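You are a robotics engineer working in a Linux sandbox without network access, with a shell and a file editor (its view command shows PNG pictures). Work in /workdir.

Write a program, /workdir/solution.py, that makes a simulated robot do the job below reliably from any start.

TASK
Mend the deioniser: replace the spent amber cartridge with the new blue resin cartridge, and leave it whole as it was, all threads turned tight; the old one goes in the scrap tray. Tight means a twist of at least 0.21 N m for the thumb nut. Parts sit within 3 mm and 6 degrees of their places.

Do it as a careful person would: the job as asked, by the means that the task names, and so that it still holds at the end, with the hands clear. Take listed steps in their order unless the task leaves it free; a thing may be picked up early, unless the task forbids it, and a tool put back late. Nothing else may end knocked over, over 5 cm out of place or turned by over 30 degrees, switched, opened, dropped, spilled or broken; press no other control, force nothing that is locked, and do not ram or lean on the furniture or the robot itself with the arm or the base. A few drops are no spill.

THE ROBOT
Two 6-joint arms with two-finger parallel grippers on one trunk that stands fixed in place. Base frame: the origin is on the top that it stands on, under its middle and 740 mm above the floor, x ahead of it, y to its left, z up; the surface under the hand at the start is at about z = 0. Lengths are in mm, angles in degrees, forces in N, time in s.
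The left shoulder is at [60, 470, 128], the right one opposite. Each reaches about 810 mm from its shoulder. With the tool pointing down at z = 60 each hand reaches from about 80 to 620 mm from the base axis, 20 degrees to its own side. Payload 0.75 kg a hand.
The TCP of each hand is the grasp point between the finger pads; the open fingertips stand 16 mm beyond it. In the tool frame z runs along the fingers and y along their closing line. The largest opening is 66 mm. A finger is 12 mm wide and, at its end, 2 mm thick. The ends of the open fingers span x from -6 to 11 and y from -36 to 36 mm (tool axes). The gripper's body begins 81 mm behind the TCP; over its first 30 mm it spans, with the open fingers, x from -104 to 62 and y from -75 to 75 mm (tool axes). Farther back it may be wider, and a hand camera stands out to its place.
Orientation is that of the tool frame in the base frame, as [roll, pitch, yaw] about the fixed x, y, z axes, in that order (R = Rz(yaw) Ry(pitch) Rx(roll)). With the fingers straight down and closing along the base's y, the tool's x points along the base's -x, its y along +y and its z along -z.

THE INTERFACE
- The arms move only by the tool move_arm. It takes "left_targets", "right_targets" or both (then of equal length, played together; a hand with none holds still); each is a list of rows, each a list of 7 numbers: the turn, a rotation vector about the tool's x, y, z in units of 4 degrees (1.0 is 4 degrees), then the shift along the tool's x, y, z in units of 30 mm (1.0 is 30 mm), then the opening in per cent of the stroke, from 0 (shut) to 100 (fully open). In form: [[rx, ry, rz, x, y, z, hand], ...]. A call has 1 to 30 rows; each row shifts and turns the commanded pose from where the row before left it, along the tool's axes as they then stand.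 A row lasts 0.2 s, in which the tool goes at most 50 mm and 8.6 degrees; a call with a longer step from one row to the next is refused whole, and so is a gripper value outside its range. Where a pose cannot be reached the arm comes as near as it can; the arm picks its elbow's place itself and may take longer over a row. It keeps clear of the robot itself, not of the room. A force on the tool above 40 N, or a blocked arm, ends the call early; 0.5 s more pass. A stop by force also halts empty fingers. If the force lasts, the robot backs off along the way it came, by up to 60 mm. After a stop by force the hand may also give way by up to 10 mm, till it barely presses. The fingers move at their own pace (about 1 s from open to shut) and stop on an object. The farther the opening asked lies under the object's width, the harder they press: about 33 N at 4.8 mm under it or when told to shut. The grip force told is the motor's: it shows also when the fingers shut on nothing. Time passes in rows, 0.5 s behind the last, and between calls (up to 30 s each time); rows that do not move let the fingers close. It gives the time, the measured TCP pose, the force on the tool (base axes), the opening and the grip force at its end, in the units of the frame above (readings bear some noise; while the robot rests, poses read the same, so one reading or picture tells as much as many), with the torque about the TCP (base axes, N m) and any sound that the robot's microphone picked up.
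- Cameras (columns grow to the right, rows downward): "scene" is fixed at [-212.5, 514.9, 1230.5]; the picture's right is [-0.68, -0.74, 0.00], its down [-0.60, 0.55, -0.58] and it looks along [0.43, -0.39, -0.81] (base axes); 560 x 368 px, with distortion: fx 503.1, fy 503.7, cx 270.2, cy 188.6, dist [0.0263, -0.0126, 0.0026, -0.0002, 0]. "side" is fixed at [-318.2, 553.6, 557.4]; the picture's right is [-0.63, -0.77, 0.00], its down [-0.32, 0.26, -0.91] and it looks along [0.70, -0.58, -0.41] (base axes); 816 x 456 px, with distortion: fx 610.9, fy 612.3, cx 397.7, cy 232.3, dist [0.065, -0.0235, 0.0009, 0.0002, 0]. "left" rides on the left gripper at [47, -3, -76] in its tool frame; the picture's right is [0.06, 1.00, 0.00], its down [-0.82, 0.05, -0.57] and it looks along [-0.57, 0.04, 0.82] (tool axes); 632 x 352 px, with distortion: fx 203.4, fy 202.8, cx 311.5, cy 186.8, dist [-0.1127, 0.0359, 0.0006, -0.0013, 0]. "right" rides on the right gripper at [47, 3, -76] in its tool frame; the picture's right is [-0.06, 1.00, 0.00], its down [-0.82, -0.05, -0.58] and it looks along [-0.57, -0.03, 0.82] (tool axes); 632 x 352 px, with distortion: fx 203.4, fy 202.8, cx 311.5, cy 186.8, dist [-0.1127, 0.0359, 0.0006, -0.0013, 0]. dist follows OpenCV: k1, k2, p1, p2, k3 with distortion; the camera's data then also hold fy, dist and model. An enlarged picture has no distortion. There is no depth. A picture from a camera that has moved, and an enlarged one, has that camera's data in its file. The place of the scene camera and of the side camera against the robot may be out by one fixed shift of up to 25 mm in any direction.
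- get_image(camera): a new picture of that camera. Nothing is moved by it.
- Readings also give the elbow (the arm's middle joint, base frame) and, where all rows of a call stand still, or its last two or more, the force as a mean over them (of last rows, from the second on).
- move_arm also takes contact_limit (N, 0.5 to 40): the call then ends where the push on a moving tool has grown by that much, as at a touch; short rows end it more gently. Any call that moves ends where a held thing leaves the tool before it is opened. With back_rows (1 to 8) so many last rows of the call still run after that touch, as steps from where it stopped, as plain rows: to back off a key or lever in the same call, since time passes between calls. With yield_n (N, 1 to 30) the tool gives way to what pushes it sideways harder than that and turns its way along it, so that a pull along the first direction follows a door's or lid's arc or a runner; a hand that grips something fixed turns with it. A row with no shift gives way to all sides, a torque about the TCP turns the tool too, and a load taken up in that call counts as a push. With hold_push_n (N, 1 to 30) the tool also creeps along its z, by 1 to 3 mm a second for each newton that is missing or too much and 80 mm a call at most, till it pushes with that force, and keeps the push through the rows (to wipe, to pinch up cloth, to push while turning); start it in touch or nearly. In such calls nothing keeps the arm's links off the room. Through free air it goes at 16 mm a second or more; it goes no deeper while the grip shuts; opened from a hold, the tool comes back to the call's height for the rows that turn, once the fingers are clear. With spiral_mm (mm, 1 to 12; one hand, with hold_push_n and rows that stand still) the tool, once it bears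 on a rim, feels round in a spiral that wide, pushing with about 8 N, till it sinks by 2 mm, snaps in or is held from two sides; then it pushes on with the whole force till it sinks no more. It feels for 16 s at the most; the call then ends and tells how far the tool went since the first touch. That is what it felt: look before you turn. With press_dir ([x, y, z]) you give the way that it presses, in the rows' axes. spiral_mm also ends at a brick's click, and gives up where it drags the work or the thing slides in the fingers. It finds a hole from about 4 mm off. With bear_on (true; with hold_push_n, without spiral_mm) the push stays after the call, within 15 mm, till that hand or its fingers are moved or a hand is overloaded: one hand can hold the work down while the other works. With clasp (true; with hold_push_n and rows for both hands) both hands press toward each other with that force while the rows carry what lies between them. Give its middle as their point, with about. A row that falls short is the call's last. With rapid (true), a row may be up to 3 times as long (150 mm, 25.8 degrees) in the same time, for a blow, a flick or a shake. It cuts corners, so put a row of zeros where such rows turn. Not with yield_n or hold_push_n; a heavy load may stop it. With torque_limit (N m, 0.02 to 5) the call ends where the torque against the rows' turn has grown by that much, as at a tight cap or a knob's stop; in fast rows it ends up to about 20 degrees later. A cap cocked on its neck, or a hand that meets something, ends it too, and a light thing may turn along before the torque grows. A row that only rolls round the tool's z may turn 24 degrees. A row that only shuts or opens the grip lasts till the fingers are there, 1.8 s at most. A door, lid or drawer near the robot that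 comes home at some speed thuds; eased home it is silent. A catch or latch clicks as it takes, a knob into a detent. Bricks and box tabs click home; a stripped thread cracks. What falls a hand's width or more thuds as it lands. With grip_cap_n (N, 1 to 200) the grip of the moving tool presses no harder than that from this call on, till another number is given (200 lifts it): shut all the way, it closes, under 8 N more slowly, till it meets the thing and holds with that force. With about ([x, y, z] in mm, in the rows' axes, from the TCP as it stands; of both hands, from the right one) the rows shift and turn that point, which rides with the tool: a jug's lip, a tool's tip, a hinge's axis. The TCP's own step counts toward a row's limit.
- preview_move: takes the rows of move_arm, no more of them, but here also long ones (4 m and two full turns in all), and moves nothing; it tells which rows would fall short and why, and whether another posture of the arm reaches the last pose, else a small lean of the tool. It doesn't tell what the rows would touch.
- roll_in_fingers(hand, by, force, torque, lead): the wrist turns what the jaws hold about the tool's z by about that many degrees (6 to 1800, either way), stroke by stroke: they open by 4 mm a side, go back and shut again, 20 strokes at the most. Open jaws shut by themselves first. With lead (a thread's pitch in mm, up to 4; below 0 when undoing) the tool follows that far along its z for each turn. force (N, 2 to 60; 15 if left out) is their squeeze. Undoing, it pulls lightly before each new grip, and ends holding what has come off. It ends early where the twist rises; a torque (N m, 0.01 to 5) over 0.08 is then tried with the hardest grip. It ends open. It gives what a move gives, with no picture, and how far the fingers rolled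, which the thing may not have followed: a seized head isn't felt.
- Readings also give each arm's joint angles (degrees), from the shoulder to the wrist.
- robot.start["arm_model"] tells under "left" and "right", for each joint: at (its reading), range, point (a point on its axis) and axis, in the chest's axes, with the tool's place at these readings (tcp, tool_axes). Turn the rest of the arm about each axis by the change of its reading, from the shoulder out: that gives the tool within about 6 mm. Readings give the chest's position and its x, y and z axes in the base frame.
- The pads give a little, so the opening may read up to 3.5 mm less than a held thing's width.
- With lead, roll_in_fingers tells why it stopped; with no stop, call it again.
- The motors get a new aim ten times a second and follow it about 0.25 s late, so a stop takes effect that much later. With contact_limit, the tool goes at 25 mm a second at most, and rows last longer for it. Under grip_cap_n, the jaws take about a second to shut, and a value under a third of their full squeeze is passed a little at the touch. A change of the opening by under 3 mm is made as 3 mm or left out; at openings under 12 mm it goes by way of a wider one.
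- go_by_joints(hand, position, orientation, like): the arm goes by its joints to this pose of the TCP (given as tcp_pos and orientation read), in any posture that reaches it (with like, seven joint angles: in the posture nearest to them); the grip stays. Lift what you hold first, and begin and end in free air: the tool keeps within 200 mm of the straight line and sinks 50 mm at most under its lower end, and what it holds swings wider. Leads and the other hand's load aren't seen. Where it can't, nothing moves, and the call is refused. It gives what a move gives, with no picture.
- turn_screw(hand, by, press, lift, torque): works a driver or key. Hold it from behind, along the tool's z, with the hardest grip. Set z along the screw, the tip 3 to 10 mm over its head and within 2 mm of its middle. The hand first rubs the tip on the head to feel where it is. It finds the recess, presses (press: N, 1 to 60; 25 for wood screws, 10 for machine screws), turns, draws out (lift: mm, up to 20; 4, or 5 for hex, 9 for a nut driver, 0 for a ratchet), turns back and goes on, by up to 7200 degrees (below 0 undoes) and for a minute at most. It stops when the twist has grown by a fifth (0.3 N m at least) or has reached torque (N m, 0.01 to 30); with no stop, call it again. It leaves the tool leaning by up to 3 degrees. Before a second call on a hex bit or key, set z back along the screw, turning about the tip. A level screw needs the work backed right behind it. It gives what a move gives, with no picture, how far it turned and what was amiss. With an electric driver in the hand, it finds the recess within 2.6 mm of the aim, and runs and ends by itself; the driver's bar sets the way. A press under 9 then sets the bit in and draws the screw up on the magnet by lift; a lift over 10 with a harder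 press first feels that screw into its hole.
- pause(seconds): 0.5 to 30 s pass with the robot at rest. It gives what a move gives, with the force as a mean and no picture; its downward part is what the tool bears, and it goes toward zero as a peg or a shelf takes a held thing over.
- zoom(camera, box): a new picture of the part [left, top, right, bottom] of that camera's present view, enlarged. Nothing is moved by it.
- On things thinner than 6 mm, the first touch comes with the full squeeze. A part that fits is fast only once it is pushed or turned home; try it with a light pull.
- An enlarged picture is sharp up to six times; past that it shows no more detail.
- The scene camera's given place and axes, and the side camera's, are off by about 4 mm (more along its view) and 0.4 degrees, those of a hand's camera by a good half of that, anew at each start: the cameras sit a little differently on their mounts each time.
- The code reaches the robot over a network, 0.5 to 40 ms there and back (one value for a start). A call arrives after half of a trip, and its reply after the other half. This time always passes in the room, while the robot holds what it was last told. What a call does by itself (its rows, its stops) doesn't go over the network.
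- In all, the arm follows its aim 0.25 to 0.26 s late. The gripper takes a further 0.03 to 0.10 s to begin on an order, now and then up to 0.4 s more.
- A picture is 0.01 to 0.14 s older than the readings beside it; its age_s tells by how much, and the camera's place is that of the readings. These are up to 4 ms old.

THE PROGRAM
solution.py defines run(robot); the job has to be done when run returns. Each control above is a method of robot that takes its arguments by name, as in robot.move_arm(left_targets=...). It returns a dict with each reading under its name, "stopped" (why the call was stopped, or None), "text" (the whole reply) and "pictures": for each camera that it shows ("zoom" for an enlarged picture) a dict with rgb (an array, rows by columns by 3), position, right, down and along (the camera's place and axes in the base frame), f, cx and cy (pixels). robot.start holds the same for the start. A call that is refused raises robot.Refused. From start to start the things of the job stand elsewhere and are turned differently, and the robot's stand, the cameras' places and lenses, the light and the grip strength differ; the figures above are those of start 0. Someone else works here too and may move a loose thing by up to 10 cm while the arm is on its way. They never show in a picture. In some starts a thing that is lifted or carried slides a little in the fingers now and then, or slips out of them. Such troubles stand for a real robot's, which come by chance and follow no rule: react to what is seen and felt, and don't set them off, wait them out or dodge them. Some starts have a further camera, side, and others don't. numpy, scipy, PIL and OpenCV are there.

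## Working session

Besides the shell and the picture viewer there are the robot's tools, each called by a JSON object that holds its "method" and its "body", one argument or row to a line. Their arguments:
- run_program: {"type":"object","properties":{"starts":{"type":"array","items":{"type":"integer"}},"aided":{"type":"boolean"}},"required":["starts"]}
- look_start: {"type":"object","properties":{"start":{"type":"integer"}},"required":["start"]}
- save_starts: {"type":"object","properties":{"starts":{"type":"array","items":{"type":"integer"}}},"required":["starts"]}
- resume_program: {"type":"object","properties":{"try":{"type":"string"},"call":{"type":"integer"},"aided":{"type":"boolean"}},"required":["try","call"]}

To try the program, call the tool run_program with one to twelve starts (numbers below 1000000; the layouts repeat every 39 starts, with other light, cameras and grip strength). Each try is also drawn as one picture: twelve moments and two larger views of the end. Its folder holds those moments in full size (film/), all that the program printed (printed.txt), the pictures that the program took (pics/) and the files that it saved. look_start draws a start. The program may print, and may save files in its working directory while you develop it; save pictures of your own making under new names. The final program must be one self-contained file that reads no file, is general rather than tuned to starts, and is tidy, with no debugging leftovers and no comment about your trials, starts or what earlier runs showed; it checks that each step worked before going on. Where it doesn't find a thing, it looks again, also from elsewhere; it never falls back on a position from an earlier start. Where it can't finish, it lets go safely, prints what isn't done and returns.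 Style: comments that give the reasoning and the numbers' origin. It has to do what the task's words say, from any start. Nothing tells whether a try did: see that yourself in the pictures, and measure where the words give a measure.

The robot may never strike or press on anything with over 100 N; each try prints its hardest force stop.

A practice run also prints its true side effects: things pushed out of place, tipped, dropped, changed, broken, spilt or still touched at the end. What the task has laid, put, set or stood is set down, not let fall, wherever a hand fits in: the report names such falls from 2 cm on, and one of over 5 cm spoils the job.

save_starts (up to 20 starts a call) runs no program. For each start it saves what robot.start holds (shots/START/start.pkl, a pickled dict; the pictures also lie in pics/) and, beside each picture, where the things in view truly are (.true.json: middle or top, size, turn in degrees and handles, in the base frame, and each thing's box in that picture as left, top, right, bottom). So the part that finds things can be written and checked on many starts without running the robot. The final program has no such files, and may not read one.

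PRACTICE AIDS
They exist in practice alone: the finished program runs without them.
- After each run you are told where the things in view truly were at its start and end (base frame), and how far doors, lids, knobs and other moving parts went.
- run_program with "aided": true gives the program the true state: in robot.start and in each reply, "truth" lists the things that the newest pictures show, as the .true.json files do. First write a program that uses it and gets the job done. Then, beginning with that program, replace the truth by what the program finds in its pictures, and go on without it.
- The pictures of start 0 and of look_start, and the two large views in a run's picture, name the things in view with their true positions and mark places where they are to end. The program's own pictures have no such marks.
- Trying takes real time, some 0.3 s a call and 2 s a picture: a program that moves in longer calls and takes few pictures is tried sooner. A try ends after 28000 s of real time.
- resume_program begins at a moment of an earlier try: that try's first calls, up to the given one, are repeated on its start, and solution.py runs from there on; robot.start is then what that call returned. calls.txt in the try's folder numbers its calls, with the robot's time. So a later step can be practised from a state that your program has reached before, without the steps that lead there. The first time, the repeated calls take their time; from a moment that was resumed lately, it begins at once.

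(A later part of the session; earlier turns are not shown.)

```bash
cd /workdir && cat src/e_job.py
```

```text
# ---------------------------------------------------------------- handling

# How each part is handled. above: the TCP's height over its underside, so that the fingertips hold its
# widest band and stay off what it stands on. along: where it lies along the tool's x; the pads' tips are
# centred at 3.7, but a nut has to be on the roll axis. way: how far it goes down its rod or spigot, or
# into its cup. aim: about half of the play that it has there. askew: the degrees by which it may have
# swung in the fingers; the hand leans to make up for that, but not with a nut, which it has to roll.
Grip = namedtuple('Grip', 'above along width opening force way aim askew')
GRIPS = {'nut': Grip(21.5, 0, 30, 52, 20, 11, .6, 3), 'sleeve': Grip(20.3, 3.5, 19.6, 38, 15, 21, .7, 10),
         'seal': Grip(19, 3.7, 27, 36, 18, 14, .4, 6), 'head': Grip(21, 2, 41.6, 62, 40, 37, .6, 10),
         'amber': Grip(62, 2, 40, 56, 25, 10, .8, 10), 'blue': Grip(62, 2, 40, 60, 25, 10, .8, 10)}
# What a part touches in the deioniser; the fingers cannot keep away from these.
NEIGHBOURS = {'nut': ('sleeve 1', 'sleeve 2', 'head'), 'sleeve': ('head', 'base'), 'seal': ('amber', 'blue'),
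              'head': ('amber', 'blue', 'seal'), 'amber': (), 'blue': ('base',)}
# The tilts at which a fallen part can come to rest and look different; a cartridge also with one end up on the base.
TILTS = {'nut': (0, 90, 180), 'sleeve': (0, 90), 'seal': (0, 90), 'amber': (0, 65, 90, 115), 'blue': (0, 65, 90, 115)}
# The heights at which it can do so: on the table, on the base and on the head.
LEVELS = 0, 22, 113
# A part is tipped by a quarter turn from this lean of the hand to 90 degrees less. At both, the lowest
# corner of the gripper's body is about as high as the TCP.
TIPPING = 52


def at_rest(T):
    """A part that is not cocked against another is taken to stand or lie exactly."""
    return T if cocked(T) else levelled(T)


def rests(name, levels=(0,)):
    return [raised(laid(name, pitch(tilt)), level) for tilt in TILTS.get(kind(name), [0]) for level in levels]


def grip_of(name):
    return GRIPS[kind(name)]


def usual_hold(name, lean=0):
    return inv(hand_pose([0, 0, grip_of(name).above], 0, lean) @ at(-grip_of(name).along, 0))


def by_faces(hold):
    """Whether a part's axis lies along the closing line."""
    return abs(hold[1, 2]) > .7


def slant(hold):
    """The hand's lean at which a part in that hold is upright."""
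    return np.degrees(np.arctan2(-hold[0, 2], -hold[2, 2]))


def tool_poses(name, T, hold):
    """The hand's poses that have a part at T with that hold, over the turns that leave a standing part alike."""
    turns = [0] if abs(T[2, 2]) < .7 else [0, 180] if name == 'head' else range(0, 360, 15)
    return [T @ at(0, 0, 0, turn) @ inv(hold) for turn in turns]


def pinches(name, T, leans, turns):
    """Hand poses on the thickest piece of a part that lies anyhow, with the fingertips 2 mm or more off the ground."""
    _, centre, half, _ = biggest(shape(name))
    yaw = heading(T) if abs(T[2, 2]) > .7 and not cocked(T) else np.degrees(np.arctan2(-T[1, 2], -T[0, 2]))
    poses = []
    for lean, turn in itertools.product(leans, turns):
        P = hand_pose(apply(T, centre), yaw + turn, lean) @ at(-3.7, 0, -12 if half[0] < 19 else -4)
        poses.append(raised(P, max(0, 2 + extent(name, T)[0] - tips(P))))
    return poses


def grasps(name, T, lean):
    """The grasps that give the usual hold on an upright part, or else those from which it can be tipped towards upright."""
    if cocked(T):  # by its level diameter
        return pinches(name, T, [0], (0, 180))
    if T[2, 2] > .7:
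        return tool_poses(name, T, usual_hold(name, lean))
    return pinches(name, T, [TIPPING], range(0, 360, 30) if T[2, 2] < -.7 else [0])


def other_grasps(name, T):
    """Grasps that will do to get a part out of a corner; a thin one on its rim can be taken by its faces too."""
    step = 180 if name == 'head' or cocked(T) else 15 if abs(T[2, 2]) > .7 else 90 if height(name) < 20 else 180
    return pinches(name, T, (0, 15, -15, 30, -30, 45), range(0, 360, step))


class Handler(Bench):
    """Picking parts up and setting them down."""

    def room(self, name, T, lift, ignore=()):
        """The clearance, up to 25, of the hand at T, open 4 mm a side round a part; -inf if it cannot get there and lift."""
        if not (self.reaches(T) and self.reaches(raised(T, lift))):
            return -np.inf
        return min(self.clearance(T, grip_of(name).width + 8, (name, *ignore)), 25)

    def choose(self, name, poses, lift, roll=None, ignore=()):
        """Of the poses, the one nearest to roll; without it, the one with most room and little leaning and rolling."""
        now = self.posture(self.arm.true())[6]

        def merit(T):
            room, posture = self.room(name, T, lift, ignore), self.posture(T)
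            if roll is not None and room > -np.inf:
                return -abs(posture[6] - roll)
            return room - 15 * norm(posture[3:6]) - abs(posture[6] - now) / 100
        T = max(poses, key=merit)
        if merit(T) == -np.inf:
            raise Trouble(f'the {name} is out of reach')
        return T

    def in_the_way(self, name):
        """A loose part that takes much of the hand's room at another, and can itself be taken; or None."""
        def most(name, *ignore):
            T = self.pose(name)
            return max(self.room(name, P, 40, ignore) for P in grasps(name, T, 0) + other_grasps(name, T))
        enough = max(most(name) + 8, 0)
        return next((other for other in self.loose if other not in (name, 'tray', 'amber')
                     and most(name, other) > enough and most(other) > 6), None)

    # -- keeping track

    def note(self, name, T):
        if name in self.mounted:
            self.mounted[name] = inv(self.arm.device()) @ T
        else:
            self.loose[name] = T

    def locate(self, name, views=None):
        """Look at a part from where the hand is and note its place; False if it is not about where it was."""
        T = self.pose(name)
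        views = views or self.arm.look(None if name == 'tray' else middle(name, T))
        if name in self.loose:
            around = [at(x, y) @ T for x, y in itertools.product((0, -11, 11), repeat=2) if x or y]
            around += [T @ at(x, 0) for x in (-12, 12, -24, 24) if name == 'head']
            rise, tilt = (2, 4) if cocked(T) else (.5, .3)
            T = self.examine(name, views, [5, 5, rise], [tilt, tilt, 4], farther=around)
        else:  # it can be off its place by its play alone
            T = self.examine(name, views, [1, 1, .3], [.2, .2, .5], (4, 2, 2)) if self.sight(views) else None
        if T is not None:
            self.note(name, at_rest(T))
        return T is not None

    def perched(self, name, views=None):
        """Look whether a part is on its rod or spigot or in its cup, at whatever height, and note where."""
        views = views or self.arm.look(middle(name, self.arm.device() @ HOME[name]))
        self.mounted[name] = HOME[name]
        if not self.sight(views):
            return False
        higher = [raised(self.pose(name), dz) for dz in range(6, grip_of(name).way, 6)]
        T = self.examine(name, views, [1, 1, 3], [2, 2, 1], farther=higher)
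        if T is not None:
            self.note(name, T)
        return T is not None

    def seek_base(self):
        """Find the deioniser again. The picture is wide enough for all of it if it lies across."""
        arm = self.arm
        for side in (90, -90, 45):
            self.travel(self.viewpoint(apply(arm.device(), [0, 0, 100]), 160, heading(arm.device()) + side))
            views = arm.look()
            if self.sight(views) or self.regain(views):
                return True
        return False

    def seek(self, name):
        """A part is not where it was: look on its place if it was there, then around, then all over the table."""
        if name == 'blue' and self.rider:
            self.rider = SEAL_PERHAPS
        self.missing = name
        self.look_for(name)
        self.missing = None

    def look_for(self, name):
        arm, before = self.arm, self.pose(name)
        centre = before[:3, 3] * [1, 1, 0]
        if name in self.mounted:
            seen = self.seek_base()
            for side in (90, -90) * seen:
                self.travel(self.viewpoint(middle(name, self.pose(name)), 70, heading(arm.device()) + side))
                if self.perched(name):
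                    return
            was = self.mounted.pop(name)
            if not (seen or self.seek_base()):  # without a big part it looks too different
                self.mounted[name] = was
                raise Trouble('the deioniser was not found again')
        self.loose[name] = before = at(*centre, heading(before))
        around = [self.viewpoint(centre, 230, arm.bearing(centre) + turn) for turn in (0, 120, -120)]
        refuted = []
        for standpoint in around + [hand_pose([x, y, 300], yaw, lean) for x, y, yaw, lean in SURVEY[0] + SURVEY[1]]:
            self.travel(standpoint)
            for T in self.sightings(name):
                if all(norm(middle(name, T) - place) > 20 for place in refuted):
                    self.loose[name] = T
                    if name == 'tray' or self.identify(name):
                        if name == 'head' and self.pose(name)[:3, 0] @ before[:3, 0] < 0:  # its ends look alike
                            self.loose[name] = self.pose(name) @ at(0, 0, 0, 180)
                        return
                    self.loose[name] = before
                    refuted.append(middle(name, T))
        raise Trouble(f'the {name} was not found again')

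    def sightings(self, name):
        """Poses at which a part seems to lie, seen from afar; patches that may be a small one are enlarged."""
        arm = self.arm
        views = arm.look()
        self.floor.add(views)
        eye, centre = views[0].pose[:3, 3], arm.device()[:2, 3]
        if name in ('tray', 'head'):
            return self.search(name, views, eye[:2], eye[2], rests(name))[:1]
        for level, (around, radius) in zip(LEVELS, [(eye[:2], eye[2]), (centre, 130), (centre, 130)]):
            for place in patches(views[0], [(shape(name), at(0, 0, level))], self.parts(name), around, radius, 2, self.floor):
                point = middle(name, raised(place, level))
                if self.borne(name, raised(place, level)):
                    found = self.search(name, arm.look(point, False), point[:2], 20 + height(name) / 2, rests(name, [level]), .6)
                    if found:
                        return found[:1]
        return []

    def identify(self, name):
        """Look from near by whether a part is where a far look suggests, and how it lies.

        A likeness in print or on another thing is at another height, so it shifts between the two views.
        The head has to lie across the picture, or one of its ends may be hidden.
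        """
        arm, T, long = self.arm, self.pose(name), name == 'head'
        place = middle(name, T)
        yaw = arm.bearing(place) + long * wrap(2 * (heading(T) + 90 - arm.bearing(place))) / 2
        try:
            self.travel(self.viewpoint(place, 160 if long else 90 + height(name) / 2, yaw))
        except Trouble:
            return False
        views, shift = arm.look(None if long else place)[-1:], 120 if long else 8 + grip_of(name).width / 2
        found = self.search(name, views, place[:2], shift + 15, rests(name, [extent(name, T)[0]]), .5 if long else .6)
        if found:
            self.loose[name] = found[0]
        return bool(found) and norm(middle(name, found[0]) - place) < shift

    # -- taking

    def approach(self, name, lean=0, roll=None):
        """Bring the open fingers down beside a part."""
        arm, grip = self.arm, grip_of(name)
        for _ in range(5):
            before = self.pose(name)
            low, top = extent(name, before)
            top = min(top, low + SHOULDER_OF_CARTRIDGE) + 4  # the fingers come down from 4 mm over its full width
            poses, ignore = grasps(name, before, lean), NEIGHBOURS[kind(name)] * (name in self.mounted)
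            lift = top - tips(poses[0]) + 6
            if name == 'head':  # the wrist must be able to put it back the same way round
                poses = [T for T in poses if self.reaches(raised(arm.device() @ HOME[name] @ inv(before) @ T, 55))] or poses
            if (lean or name in self.loose) and max(self.room(name, T, lift, ignore) for T in poses) < 6:
                poses += other_grasps(name, before)
            grasp = self.choose(name, poses, lift, roll, ignore)
            room = self.room(name, grasp, lift, ignore)
            if room < 2 and name in self.loose:
                self.hindrance = self.in_the_way(name)
            if room < -3 or self.hindrance:  # the hand is reckoned a little too big
                raise Trouble(f'there is no room for the hand at the {name}')
            depth = top - tips(grasp)
            over = raised(grasp @ at(0, 0, -25), depth)
            over = raised(over, min(0, arm.headroom(over)))
            self.travel(over)
            arm.grip(min(grip.opening, grip.width + 8 + 2 * max(room, 0)))
            if not self.locate(name):
                self.seek(name)
                continue
            grasp = at_rest(self.pose(name)) @ inv(at_rest(before)) @ grasp
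            start = arm.above(grasp, depth)
            arm.glide(start)
            arm.settle(start, PADS, .8 if kind(name) in ('nut', 'seal') else 1.3, 1.5, 6)
            way = arm.true()[2, 3] - grasp[2, 3]
            short = depth / 3 if name in self.loose else 2.5  # beside a fallen part, a finger may meet something else
            if arm.plunge(way, way - 1.5, 4) > way - short:
                arm.relax()
                return
            arm.glide(over)
        raise Trouble(f'the fingers do not get round the {name}')

    def holding(self, name):
        width = height(name) if by_faces(inv(self.arm.true()) @ self.pose(name)) else grip_of(name).width
        return abs(self.arm.width - width + 1) < 3  # the pads give about 1 mm

    def close_on(self, name, force):
        self.arm.grip(0, force)
        self.arm.relax()
        if not self.holding(name):
            raise Trouble(f'the {name} is not between the fingers')

    def take(self, name, hold):
        """Note a part as held, where the shut fingers must have it."""
        self.held, self.hold = name, at(0, -middle(name, hold)[1]) @ hold
        self.mounted.pop(name, None)
        self.loose.pop(name, None)

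    def lift(self, name, lean):
        arm, grip = self.arm, grip_of(name)
        self.approach(name, lean)
        # A seal that no spigot keeps round is squashed by 0.35 mm per N.
        self.close_on(name, 2 if name == 'seal' and name in self.loose else grip.force)
        way = grip.way + 10 if name in self.mounted else 20
        self.take(name, inv(arm.true()) @ self.pose(name))
        # One picture cannot tell a shift across from a shift down. Now the height is known, so it shows the first.
        T = self.examine(name, arm.look(middle(name, self.pose(name)), name == 'head'), [1.5, .4, .3], [.5, .5, 1], (5, 3, 2, 2))
        if T is not None:
            self.hold = inv(arm.true()) @ T
        arm.glide(raised(arm.true(), way), 4, free=False)
        self.check_hold()

    def pick(self, name, lean=0):
        """Get the usual hold on a part. One that lies askew or in a corner goes by way of free table."""
        for _ in range(6):
            if self.held != name:
                self.lift(name, lean)
            if abs(slant(self.hold) - lean) < grip_of(name).askew and not by_faces(self.hold):
                return
            self.park(lean)
        raise Trouble(f'the {name} does not come upright')

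    def check_hold(self, views=None):
        """See how far the part has slid and swung between the fingers; False if the pictures do not tell."""
        name, T = self.held, self.pose(self.held)
        if not self.holding(name):
            raise Trouble(f'the {name} slipped out')
        views = views or self.arm.look(middle(name, T), name == 'head')
        slid = [raised(T, -dz) for dz in (4, 8, 12, 17, 22, 28, -5) if dz < height(name)]
        T = self.examine(name, views, [.15, .3, 3], [.7, 1.5, 1], farther=slid)
        if T is None:  # it may also have brushed against something
            aside = [self.arm.true() @ at(x, 0) @ inv(self.arm.true()) @ P for x in (-8, 8) for P in [self.pose(name)] + slid]
            T = self.examine(name, views, [2, .4, 3], [.7, 8, 1], farther=slid + aside)
        if T is not None:
            self.hold = inv(self.arm.true()) @ T
        return T is not None

    # -- setting down

    def let_go(self, name):
        arm = self.arm
        arm.relax()
        arm.grip(grip_of(name).opening)
        self.held = None
        arm.glide(raised(arm.true(), min(min(height(name), 40) + 20, arm.headroom(arm.true()))), 8)

    def spot(self, name, hold, lean=0, keep=()):
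        """A pose on free table, as upright as the hold allows, at which a part can be left and taken again.

        It is near the part's home and the middle of the arm's reach, and clear of the parts keep.
        """
        arm, others = self.arm, self.parts(self.held) + list(keep)
        leans = [0] if by_faces(hold) else wrap(slant(hold) + np.array([0, 90, -90, 180]))
        down = next(a for a in leans if TIPPING - 100 < a < TIPPING + 8)
        rest = laid(name, levelled(hand_pose([0, 0, 0], 0, down) @ hold))
        cells = self.floor.grid[::3, ::3].reshape(-1, 3)
        cells = cells[(abs(arm.radius(cells) - 345) < 140) & (self.floor.room(cells) > 16)]
        ends = [(x, 0, 8) for x in np.linspace(-95, 95, 7)] if name == 'head' else [(0, 0, 8)]
        # A short way counts for most; then comes room from the table's clutter, into which a part could roll.
        merit = (np.minimum(self.floor.room(cells), 120) / 8 - abs(arm.radius(cells) - 320) / 15
                 - norm(cells - (arm.device() @ HOME[name])[:3, 3] * [1, 1, 0], axis=1) / 8)
        rated = []
        for yaw in range(0, 180, 15 if name == 'head' else 180):
            points = cells[:, None] + apply(at(0, 0, 0, yaw), ends)
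            room = np.minimum(self.floor.room(points), distance(points, others) - 15).min(1)
            rated += [(min(r, 45) + m, at(*p, yaw)) for r, m, p in zip(room, merit, cells) if r > (30 if height(name) > 40 else 16)]
        best, most = None, 6
        for _, place in sorted(rated, key=lambda item: -item[0])[::len(rated) // 120 + 1]:
            for turn in range(0, 360, 180 if name == 'head' else 45):
                T = place @ at(0, 0, 0, turn) @ rest
                room = self.room(name, T @ inv(hold), 20)
                if room > most:
                    again = max(self.room(name, P, 40) for P in grasps(name, T, lean)[::1 if name == 'head' else 3])
                    # Tipping is a gain even if the part has to be moved once more before the next one.
                    room = min(room, max(again, 6 + room / 10) if down < TIPPING - 85 else again)
                if room > 18:
                    return T
                if room > most:
                    best, most = T, room
        if best is None:
            raise Trouble(f'there is no free place for the {name}')
        return best

    def set_down(self, T, lift=20):
        """Set the held part down at T."""
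        arm, name = self.arm, self.held
        goal = self.choose(name, tool_poses(name, T, self.hold), lift)
        self.travel(raised(goal, lift))
        sure = self.check_hold()
        goal = raised(goal, extent(name, T)[0] - extent(name, goal @ self.hold)[0])
        if sure:
            arm.glide(arm.above(goal, 8))
        arm.plunge(arm.true()[2, 3] - goal[2, 3] + 6, 7, 4)
        self.loose[name] = at(*middle(name, self.pose(name))[:2], extent(name, T)[0]) @ laid(name, levelled(self.pose(name)))
        self.let_go(name)

    def park(self, lean=0):
        """Set the held part on free table; the small ones leave room for the head."""
        keep = []
        if 'head' in self.mounted and 'amber' in self.mounted:
            keep.append((shape('head'), self.spot('head', usual_hold('head'))))
        self.set_down(self.spot(self.held, self.hold, lean, keep))
```

```bash
cd /workdir && cat src/f_job.py
```

```text
# ---------------------------------------------------------------- the job

# Where to aim, try after try, if a part seems to land on a rim: in tool axes, as multiples of the part's
# aim. The second is meant to miss; it shows how high the rim is, better than the arm's calibration does.
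MISSES = [(0, 0), (0, 6), (0, 0), (2, 0), (-2, 0), (0, 2), (0, -2), (2, 2), (-2, -2), (2, -2), (-2, 2)]
LEAD = 1.25  # the pitch of the M8 rods
NUT_FREE = HOME['nut 1'][2, 3] + 6 * LEAD  # a nut has six turns of thread; here it only rests on its rod
SWEEP = 135  # a stroke rolls the wrist from this reading to its opposite
SEATING = .15  # a rise in twist that a freely running nut, with about 0.06, does not give
TIGHT = .27  # the 0.21 N m asked for, and twice the noise of a reading
STIFFNESS = .011  # the most that a seated nut's twist grows per degree
# How the seal can hang on the spigot's edge, seen from its place: jammed, or with its rim on the shoulder.
HANGING = [at(0, 0, 10) @ pitch(25), at(3.5, 0, 9.5) @ pitch(45)]


class Job(Handler):

    def __init__(self, robot):
        super().__init__(robot)
        self.idle = []  # torque readings while a nut runs freely: the wrist's own friction

    # -- fitting

    def home(self, name):
        return self.pose('blue') @ at(0, 0, SHOULDER_OF_CARTRIDGE) if name == 'seal' else self.arm.device() @ HOME[name]

    def astray(self, name, T):
        """How far a pose is beside a part's place, seen from above."""
        return norm(gap(T, self.home(name))[:2])

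    def fit_over(self, name, roll=None):
        """Bring the held part over its place and a few mm onto or into it; a nut, till its thread has caught."""
        arm, grip = self.arm, grip_of(name)
        nut = kind(name) == 'nut'
        depth = ROD_TOP - NUT_FREE if nut else 7

        def goal(roll):
            poses = tool_poses(name, raised(self.home(name), grip.way - depth), self.hold)[:1 if name == 'head' else None]
            return self.choose(name, poses, depth + 18, roll, NEIGHBOURS[kind(name)])
        highest = -np.inf
        for miss in MISSES:
            over = raised(goal(roll), depth + 16)
            roll = self.posture(over)[6]
            # The part hides its own place, so the look is taken from a little to the side.
            aside = [at(0, 55), at(0, -55)] if name == 'head' else [at(4 if name == 'seal' else -12, 0)]
            self.travel(next((over @ P for P in aside if self.reaches(over @ P) and self.clearance(over @ P, arm.width) > 12), over))
            views = arm.look(self.pose(name)[:3, 3])
            if not self.check_hold(views) or abs(slant(self.hold)) > grip.askew:  # it can swing if it meets the rim
                raise Trouble(f'the {name} is not held as it was')
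            if name == 'seal' and not self.locate('blue', views):
                self.seek('blue')
                roll = None  # the light may be better from the side where it was found
                continue
            if name != 'seal' and not self.sight(views):
                if not self.seek_base():
                    raise Trouble('the deioniser was not found again')
                continue
            T = goal(roll) @ at(*np.multiply(miss, grip.aim))
            start = arm.above(raised(T, depth - 1.5), 6.5)  # the plunge is an arc; it has to be true just past the chamfers
            yaw = .3 if name == 'head' else 5  # 0.3 degrees is 0.5 mm at a rod
            arm.glide(start)
            if not arm.settle(start, self.hold[:3, 3], grip.aim, yaw, 8):
                arm.settle(start, self.hold[:3, 3], 1.6 * grip.aim, 1.6 * yaw, 8)
            way = arm.true()[2, 3] - T[2, 3]
            sunk = arm.plunge(way + 2 * nut, 4, 4) > way - depth / 2 or arm.true()[2, 3] < highest - .6 * depth
            highest = max(highest, arm.true()[2, 3])
            if sunk and self.astray(name, self.pose(name)) < 3.5:  # it can also slide down beside the rim
                if not nut or self.catches(name):
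                    return
            arm.glide(raised(arm.true(), 12), 4)
        raise Trouble(f'the {name} does not go onto its place')

    def press_home(self, name):
        """Lower the held part till it bears; tells how far above its place that is."""
        arm, z = self.arm, self.home(name)[2, 3]
        if self.pose(name)[2, 3] > z + 6:
            arm.glide(raised(arm.true(), z + 4 - self.pose(name)[2, 3]), 3, free=False)
        arm.plunge(self.pose(name)[2, 3] - z + 4, 3, 5)
        return self.pose(name)[2, 3] - z

    def seated(self, name, views=None):
        """Look whether a part is in its place: within 2.5 mm and 4 degrees, a little less than is allowed.

        One picture from above tells the height only to 2 mm or so; that is given 3.5.
        """
        if not self.perched(name, views):
            return False
        off = gap(self.pose(name), self.home(name))
        return norm(off[:2]) < 2.5 and abs(off[2]) < 3.5 and norm(off[3:]) < np.radians(4)

    def put_on(self, name):
        self.pick(name)
        for _ in range(3):
            self.fit_over(name)
            if self.press_home(name) < 3.5:
                break
            self.arm.glide(raised(self.arm.true(), self.home(name)[2, 3] + grip_of(name).way + 8 - self.pose(name)[2, 3]), 4, free=False)
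        else:
            raise Trouble(f'the {name} sticks above its place')
        self.mounted[name] = HOME[name]
        self.let_go(name)
        if not self.seated(name):
            raise Trouble(f'the {name} is not in its place')

    def sealed(self):
        """Look whether the seal lies round the blue cartridge's spigot. It need not be right down: the head does that.

        If it hangs on the spigot's edge instead, it is noted there.
        """
        self.rider, self.loose['seal'] = [], self.home('seal')
        views, T = self.arm.look(self.home('seal')[:3, 3]), None
        if self.locate('blue', views):
            hanging = [self.home('seal') @ at(0, 0, 0, turn) @ P for turn in range(0, 360, 30) for P in HANGING]
            T = self.examine('seal', views, [2, 2, 4], [6, 6, 1], farther=hanging)
        if T is not None and cocked(T):
            self.loose['seal'] = T
        elif T is not None and self.astray('seal', T) < 3.5:
            self.rider = SEAL_ON
            del self.loose['seal']
        return bool(self.rider)

    def move_seal(self):
        if self.rider and self.sealed():
            return
        self.pick('seal')
        self.fit_over('seal')
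        if self.press_home('seal') > 3.5:
            raise Trouble('the seal is cocked on the spigot')
        self.let_go('seal')
        if not self.sealed():
            raise Trouble('the seal is not on the blue cartridge')

    # -- the old cartridge

    def in_tray(self):
        """The place on the tray's floor that is nearest to the shoulder and 10 mm clear of the walls."""
        T = self.pose('tray')
        return T @ at(*np.clip(apply(inv(T), self.arm.shoulder)[:2], [-12, -37], [12, 37]), 4)

    def scrap(self):
        arm = self.arm
        if not self.held:
            self.seek('tray')
        place = self.in_tray()[:3, 3]
        T = at(*place, arm.bearing(place))
        # A far tray is reached by leaning the hand, with 85 mm to spare for clearing its wall.
        lean = next((lean for lean in range(0, 35, 5) if arm.headroom(T @ inv(usual_hold('amber', lean))) > 85), 35)
        self.pick('amber', lean)
        for _ in range(3):
            self.travel(raised(self.choose('amber', tool_poses('amber', self.in_tray(), self.hold), 40), 40))
            if self.locate('tray'):
                break
            self.seek('tray')
        self.set_down(self.in_tray(), 40)
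        if not self.locate('amber') or (abs(apply(inv(self.pose('tray')), self.pose('amber')[:3, 3])[:2]) > [30, 55]).any():
            raise Trouble('the amber cartridge is not in the tray')

    # -- the nuts

    def turn(self, name, degrees, **options):
        """Turn the gripped nut clockwise and follow its thread; tells why that was stopped, if it was."""
        arm, before = self.arm, self.arm.q[5]
        stopped = arm.roll(degrees, LEAD * degrees / 360, **options)
        self.mounted[name] = raised(self.mounted[name], LEAD * (arm.q[5] - before) / (2 * np.pi))
        return stopped

    def stroke(self, name, degrees, force, **options):
        """Grip and turn in two halves; easing off between them keeps the hand from dragging the deioniser."""
        self.close_on(name, force)
        for _ in range(2):
            stopped = self.turn(name, degrees / 2, **options)
            if stopped:
                return False
            self.idle.append(abs(self.arm.torque))
            self.arm.relax()
        return True

    def wind_back(self, name, degrees):
        """Open, roll the wrist back to that reading, and follow the nut up or down.

        Each stroke leaves the soft wrist a little askew, so the hand is also set straight over the rod again.
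        """
        arm = self.arm
        dragged = self.astray(name, arm.true()) > 3  # a centred stroke ends within 2 mm of the rod
        arm.grip(GRIPS['nut'].opening)
        arm.roll(np.degrees(arm.q[5]) - degrees)
        if dragged:
            arm.cov = arm.loosened(2, 1)
            self.sight(arm.look())
        arm.settle(hand_pose(self.pose(name)[:3, 3] + [0, 0, GRIPS['nut'].above], heading(arm.true())), PADS, 2.5, 10, 3, 1.5)

    def unscrew(self, name):
        arm = self.arm
        self.approach(name, roll=-SWEEP)
        for count in range(14):  # eight strokes, unless the fingers slip
            self.stroke(name, np.degrees(arm.q[5]) - SWEEP, GRIPS['nut'].force if count else 200)
            if self.mounted[name][2, 3] > NUT_FREE + .5:
                self.mounted[name][2, 3] = NUT_FREE
                hold = inv(arm.true()) @ self.pose(name)
                if arm.plunge(-6, 3, 8) > 4.5:
                    break
                arm.relax()
            self.wind_back(name, -SWEEP)
        else:
            raise Trouble(f'the {name} does not come off')
        self.take(name, hold)
        arm.cov = arm.loosened(1.5, .7)
        arm.glide(raised(arm.true(), 12))
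        self.check_hold()

    def take_off(self, name):
        if name in self.mounted and kind(name) == 'nut':
            self.unscrew(name)
        self.pick(name)
        self.park()

    def catches(self, name):
        """Give a nut on its rod's end the first stroke. A light pull tells whether it is safe to let go of it."""
        arm = self.arm
        self.held, self.mounted[name] = None, at(*HOME[name][:2, 3], NUT_FREE)
        self.stroke(name, np.degrees(arm.q[5]) + SWEEP, GRIPS['nut'].force, torque_limit=SEATING)
        if arm.plunge(-6, 3, 5) > 4.5:
            self.take(name, self.hold)
            return False
        arm.relax()
        return True

    def run_down(self, name):
        """Screw a nut on as far as it was. It is not tightened yet: one nut alone would tip the head."""
        arm = self.arm
        if name in self.mounted:  # an attempt that failed may have left it askew on the thread
            self.unscrew(name)
        self.pick(name)
        self.fit_over(name, SWEEP)
        while True:
            self.wind_back(name, SWEEP)
            left = (self.mounted[name][2, 3] - HOME[name][2, 3]) / LEAD * 360 - 20  # the last 20 degrees are the tightening
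            sweep = np.degrees(arm.q[5]) + SWEEP
            if not self.stroke(name, min(left, sweep), GRIPS['nut'].force, torque_limit=SEATING) or left < sweep + 10:
                break
        self.let_go(name)
        arm.cov = arm.loosened(1.5, .7)
        if not self.seated(name):
            raise Trouble(f'the {name} is not screwed down')

    def tighten(self, name):
        """Turn a nut in ever smaller steps till two of three readings show it tight; tells how far that was."""
        arm, friction, turned = self.arm, np.median(self.idle), 0
        for _ in range(5):
            self.approach(name, roll=SWEEP)
            self.close_on(name, 200)
            start, twists = arm.true()[:2, 3], [0, 0, TIGHT - .04]
            # Slipping fingers creep off the nut sideways; then, and at the end of the roll, the grip is taken anew.
            while np.degrees(arm.q[5]) > -SWEEP and norm(arm.true()[:2, 3] - start) < 2.5 and self.holding(name):
                step = np.clip((TIGHT - twists[-1]) / STIFFNESS + 2, 4, 15)
                self.turn(name, step)
                turned += step
                twists.append(arm.torque - friction)
                if np.median(twists[-3:]) >= TIGHT:
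                    self.turn(name, 15)  # for good measure; the pads slip long before a steel thread strips
                    self.let_go(name)
                    return turned
            self.let_go(name)
        raise Trouble(f'the {name} does not get tight')

    def tighten_both(self):
        """Tighten the nuts in turn, till one is found still tight after the other was done."""
        self.tighten('nut 2')
        for name in ('nut 1', 'nut 2') * 2:
            if self.tighten(name) < 25:
                return
        raise Trouble('the nuts do not stay tight')

    # -- all of it

    def inspect(self):
        """Look at the deioniser from both sides, and leave the hand high above it."""
        arm, wrong = self.arm, [name for name in self.mounted if kind(name) in ('blue', 'head', 'nut')]
        for side in (90, -90, 45, -135):
            self.travel(self.viewpoint(apply(arm.device(), [0, 0, 100]), 130, heading(arm.device()) + side))
            views = arm.look()
            wrong = [name for name in wrong if not self.seated(name, views)]
            if not wrong:
                return
        raise Trouble('not seen in place: ' + ', '.join(wrong))

    def steps(self):
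        return ([('find the things', self.survey)]
                + [(f'take off the {name}', self.take_off, name) for name in ('nut 1', 'nut 2', 'sleeve 1', 'sleeve 2', 'head')]
                + [('move the seal to the blue cartridge', self.move_seal), ('stand the amber cartridge in the tray', self.scrap)]
                + [('put in the blue cartridge', self.put_on, 'blue'), ('make sure of its seal', self.move_seal)]
                + [(f'put on the {name}', self.put_on, name) for name in ('head', 'sleeve 1', 'sleeve 2')]
                + [(f'screw on the {name}', self.run_down, name) for name in ('nut 1', 'nut 2')]
                + [('tighten the nuts', self.tighten_both), ('check the deioniser', self.inspect)])

    def attempt(self, text, step, *args):
        """Do a step, up to six times; each step takes up its work where it finds it."""
        for count in range(6):
            try:
                if count:
                    self.recover(count > 1)
                step(*args)
                return True
            except (Trouble, self.arm.robot.Refused, np.linalg.LinAlgError) as trouble:
                print(f'Trying to {text}: {trouble}.')
        return False

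    def recover(self, afresh):
        """Get the hand free after a failure, look for a lost part and move one that is in the way.

        A held part is set down if it is to be taken afresh.
        """
        arm, name = self.arm, self.held
        arm.relax()
        if name:
            arm.grip(0)  # the fingers take a moment to close on the gap that a part has left
        lost = name and not self.holding(name)
        if lost:
            T, self.held = self.pose(name), None
            if norm(gap(T, arm.device() @ HOME[name])[:2]) < 25:
                self.mounted[name] = HOME[name]
            else:
                self.loose[name] = at(*T[:2, 3], 0, heading(T))
        if not self.held:
            arm.grip(max(min(66, arm.width + 18), 36))
        arm.glide(raised(arm.true(), min(45, arm.headroom(arm.true()))), 5, free=False)
        if lost and name == 'seal' and self.astray(name, T) < 25 and (self.sealed() or cocked(self.pose(name))):
            return
        if lost or self.missing:
            self.seek(name if lost else self.missing)
        elif name and afresh:
            self.park()
        if self.hindrance:
            name, self.hindrance = self.hindrance, None
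            self.take_off(name)

    def withdraw(self):
        """Give up: leave a held part on free table, or else on what is below it, and take the hand clear."""
        arm, self.missing, self.hindrance = self.arm, None, None
        self.attempt('set down what is held', lambda: self.held and self.park())
        if self.held:
            while arm.plunge(20, 3, 5) > 19:
                pass
            self.let_go(self.held)
        arm.grip(max(arm.width, GRIPS['nut'].opening))
        arm.glide(raised(arm.true(), min(60, arm.headroom(arm.true()))))


def run(robot):
    job = Job(robot)
    steps = job.steps()
    while steps and job.attempt(*steps[0]):
        steps.pop(0)
    if steps:
        print('Not done: ' + '; '.join(text for text, *_ in steps) + '.')
        job.attempt('let go', job.withdraw)
    else:
        print('The deioniser is mended.')
```

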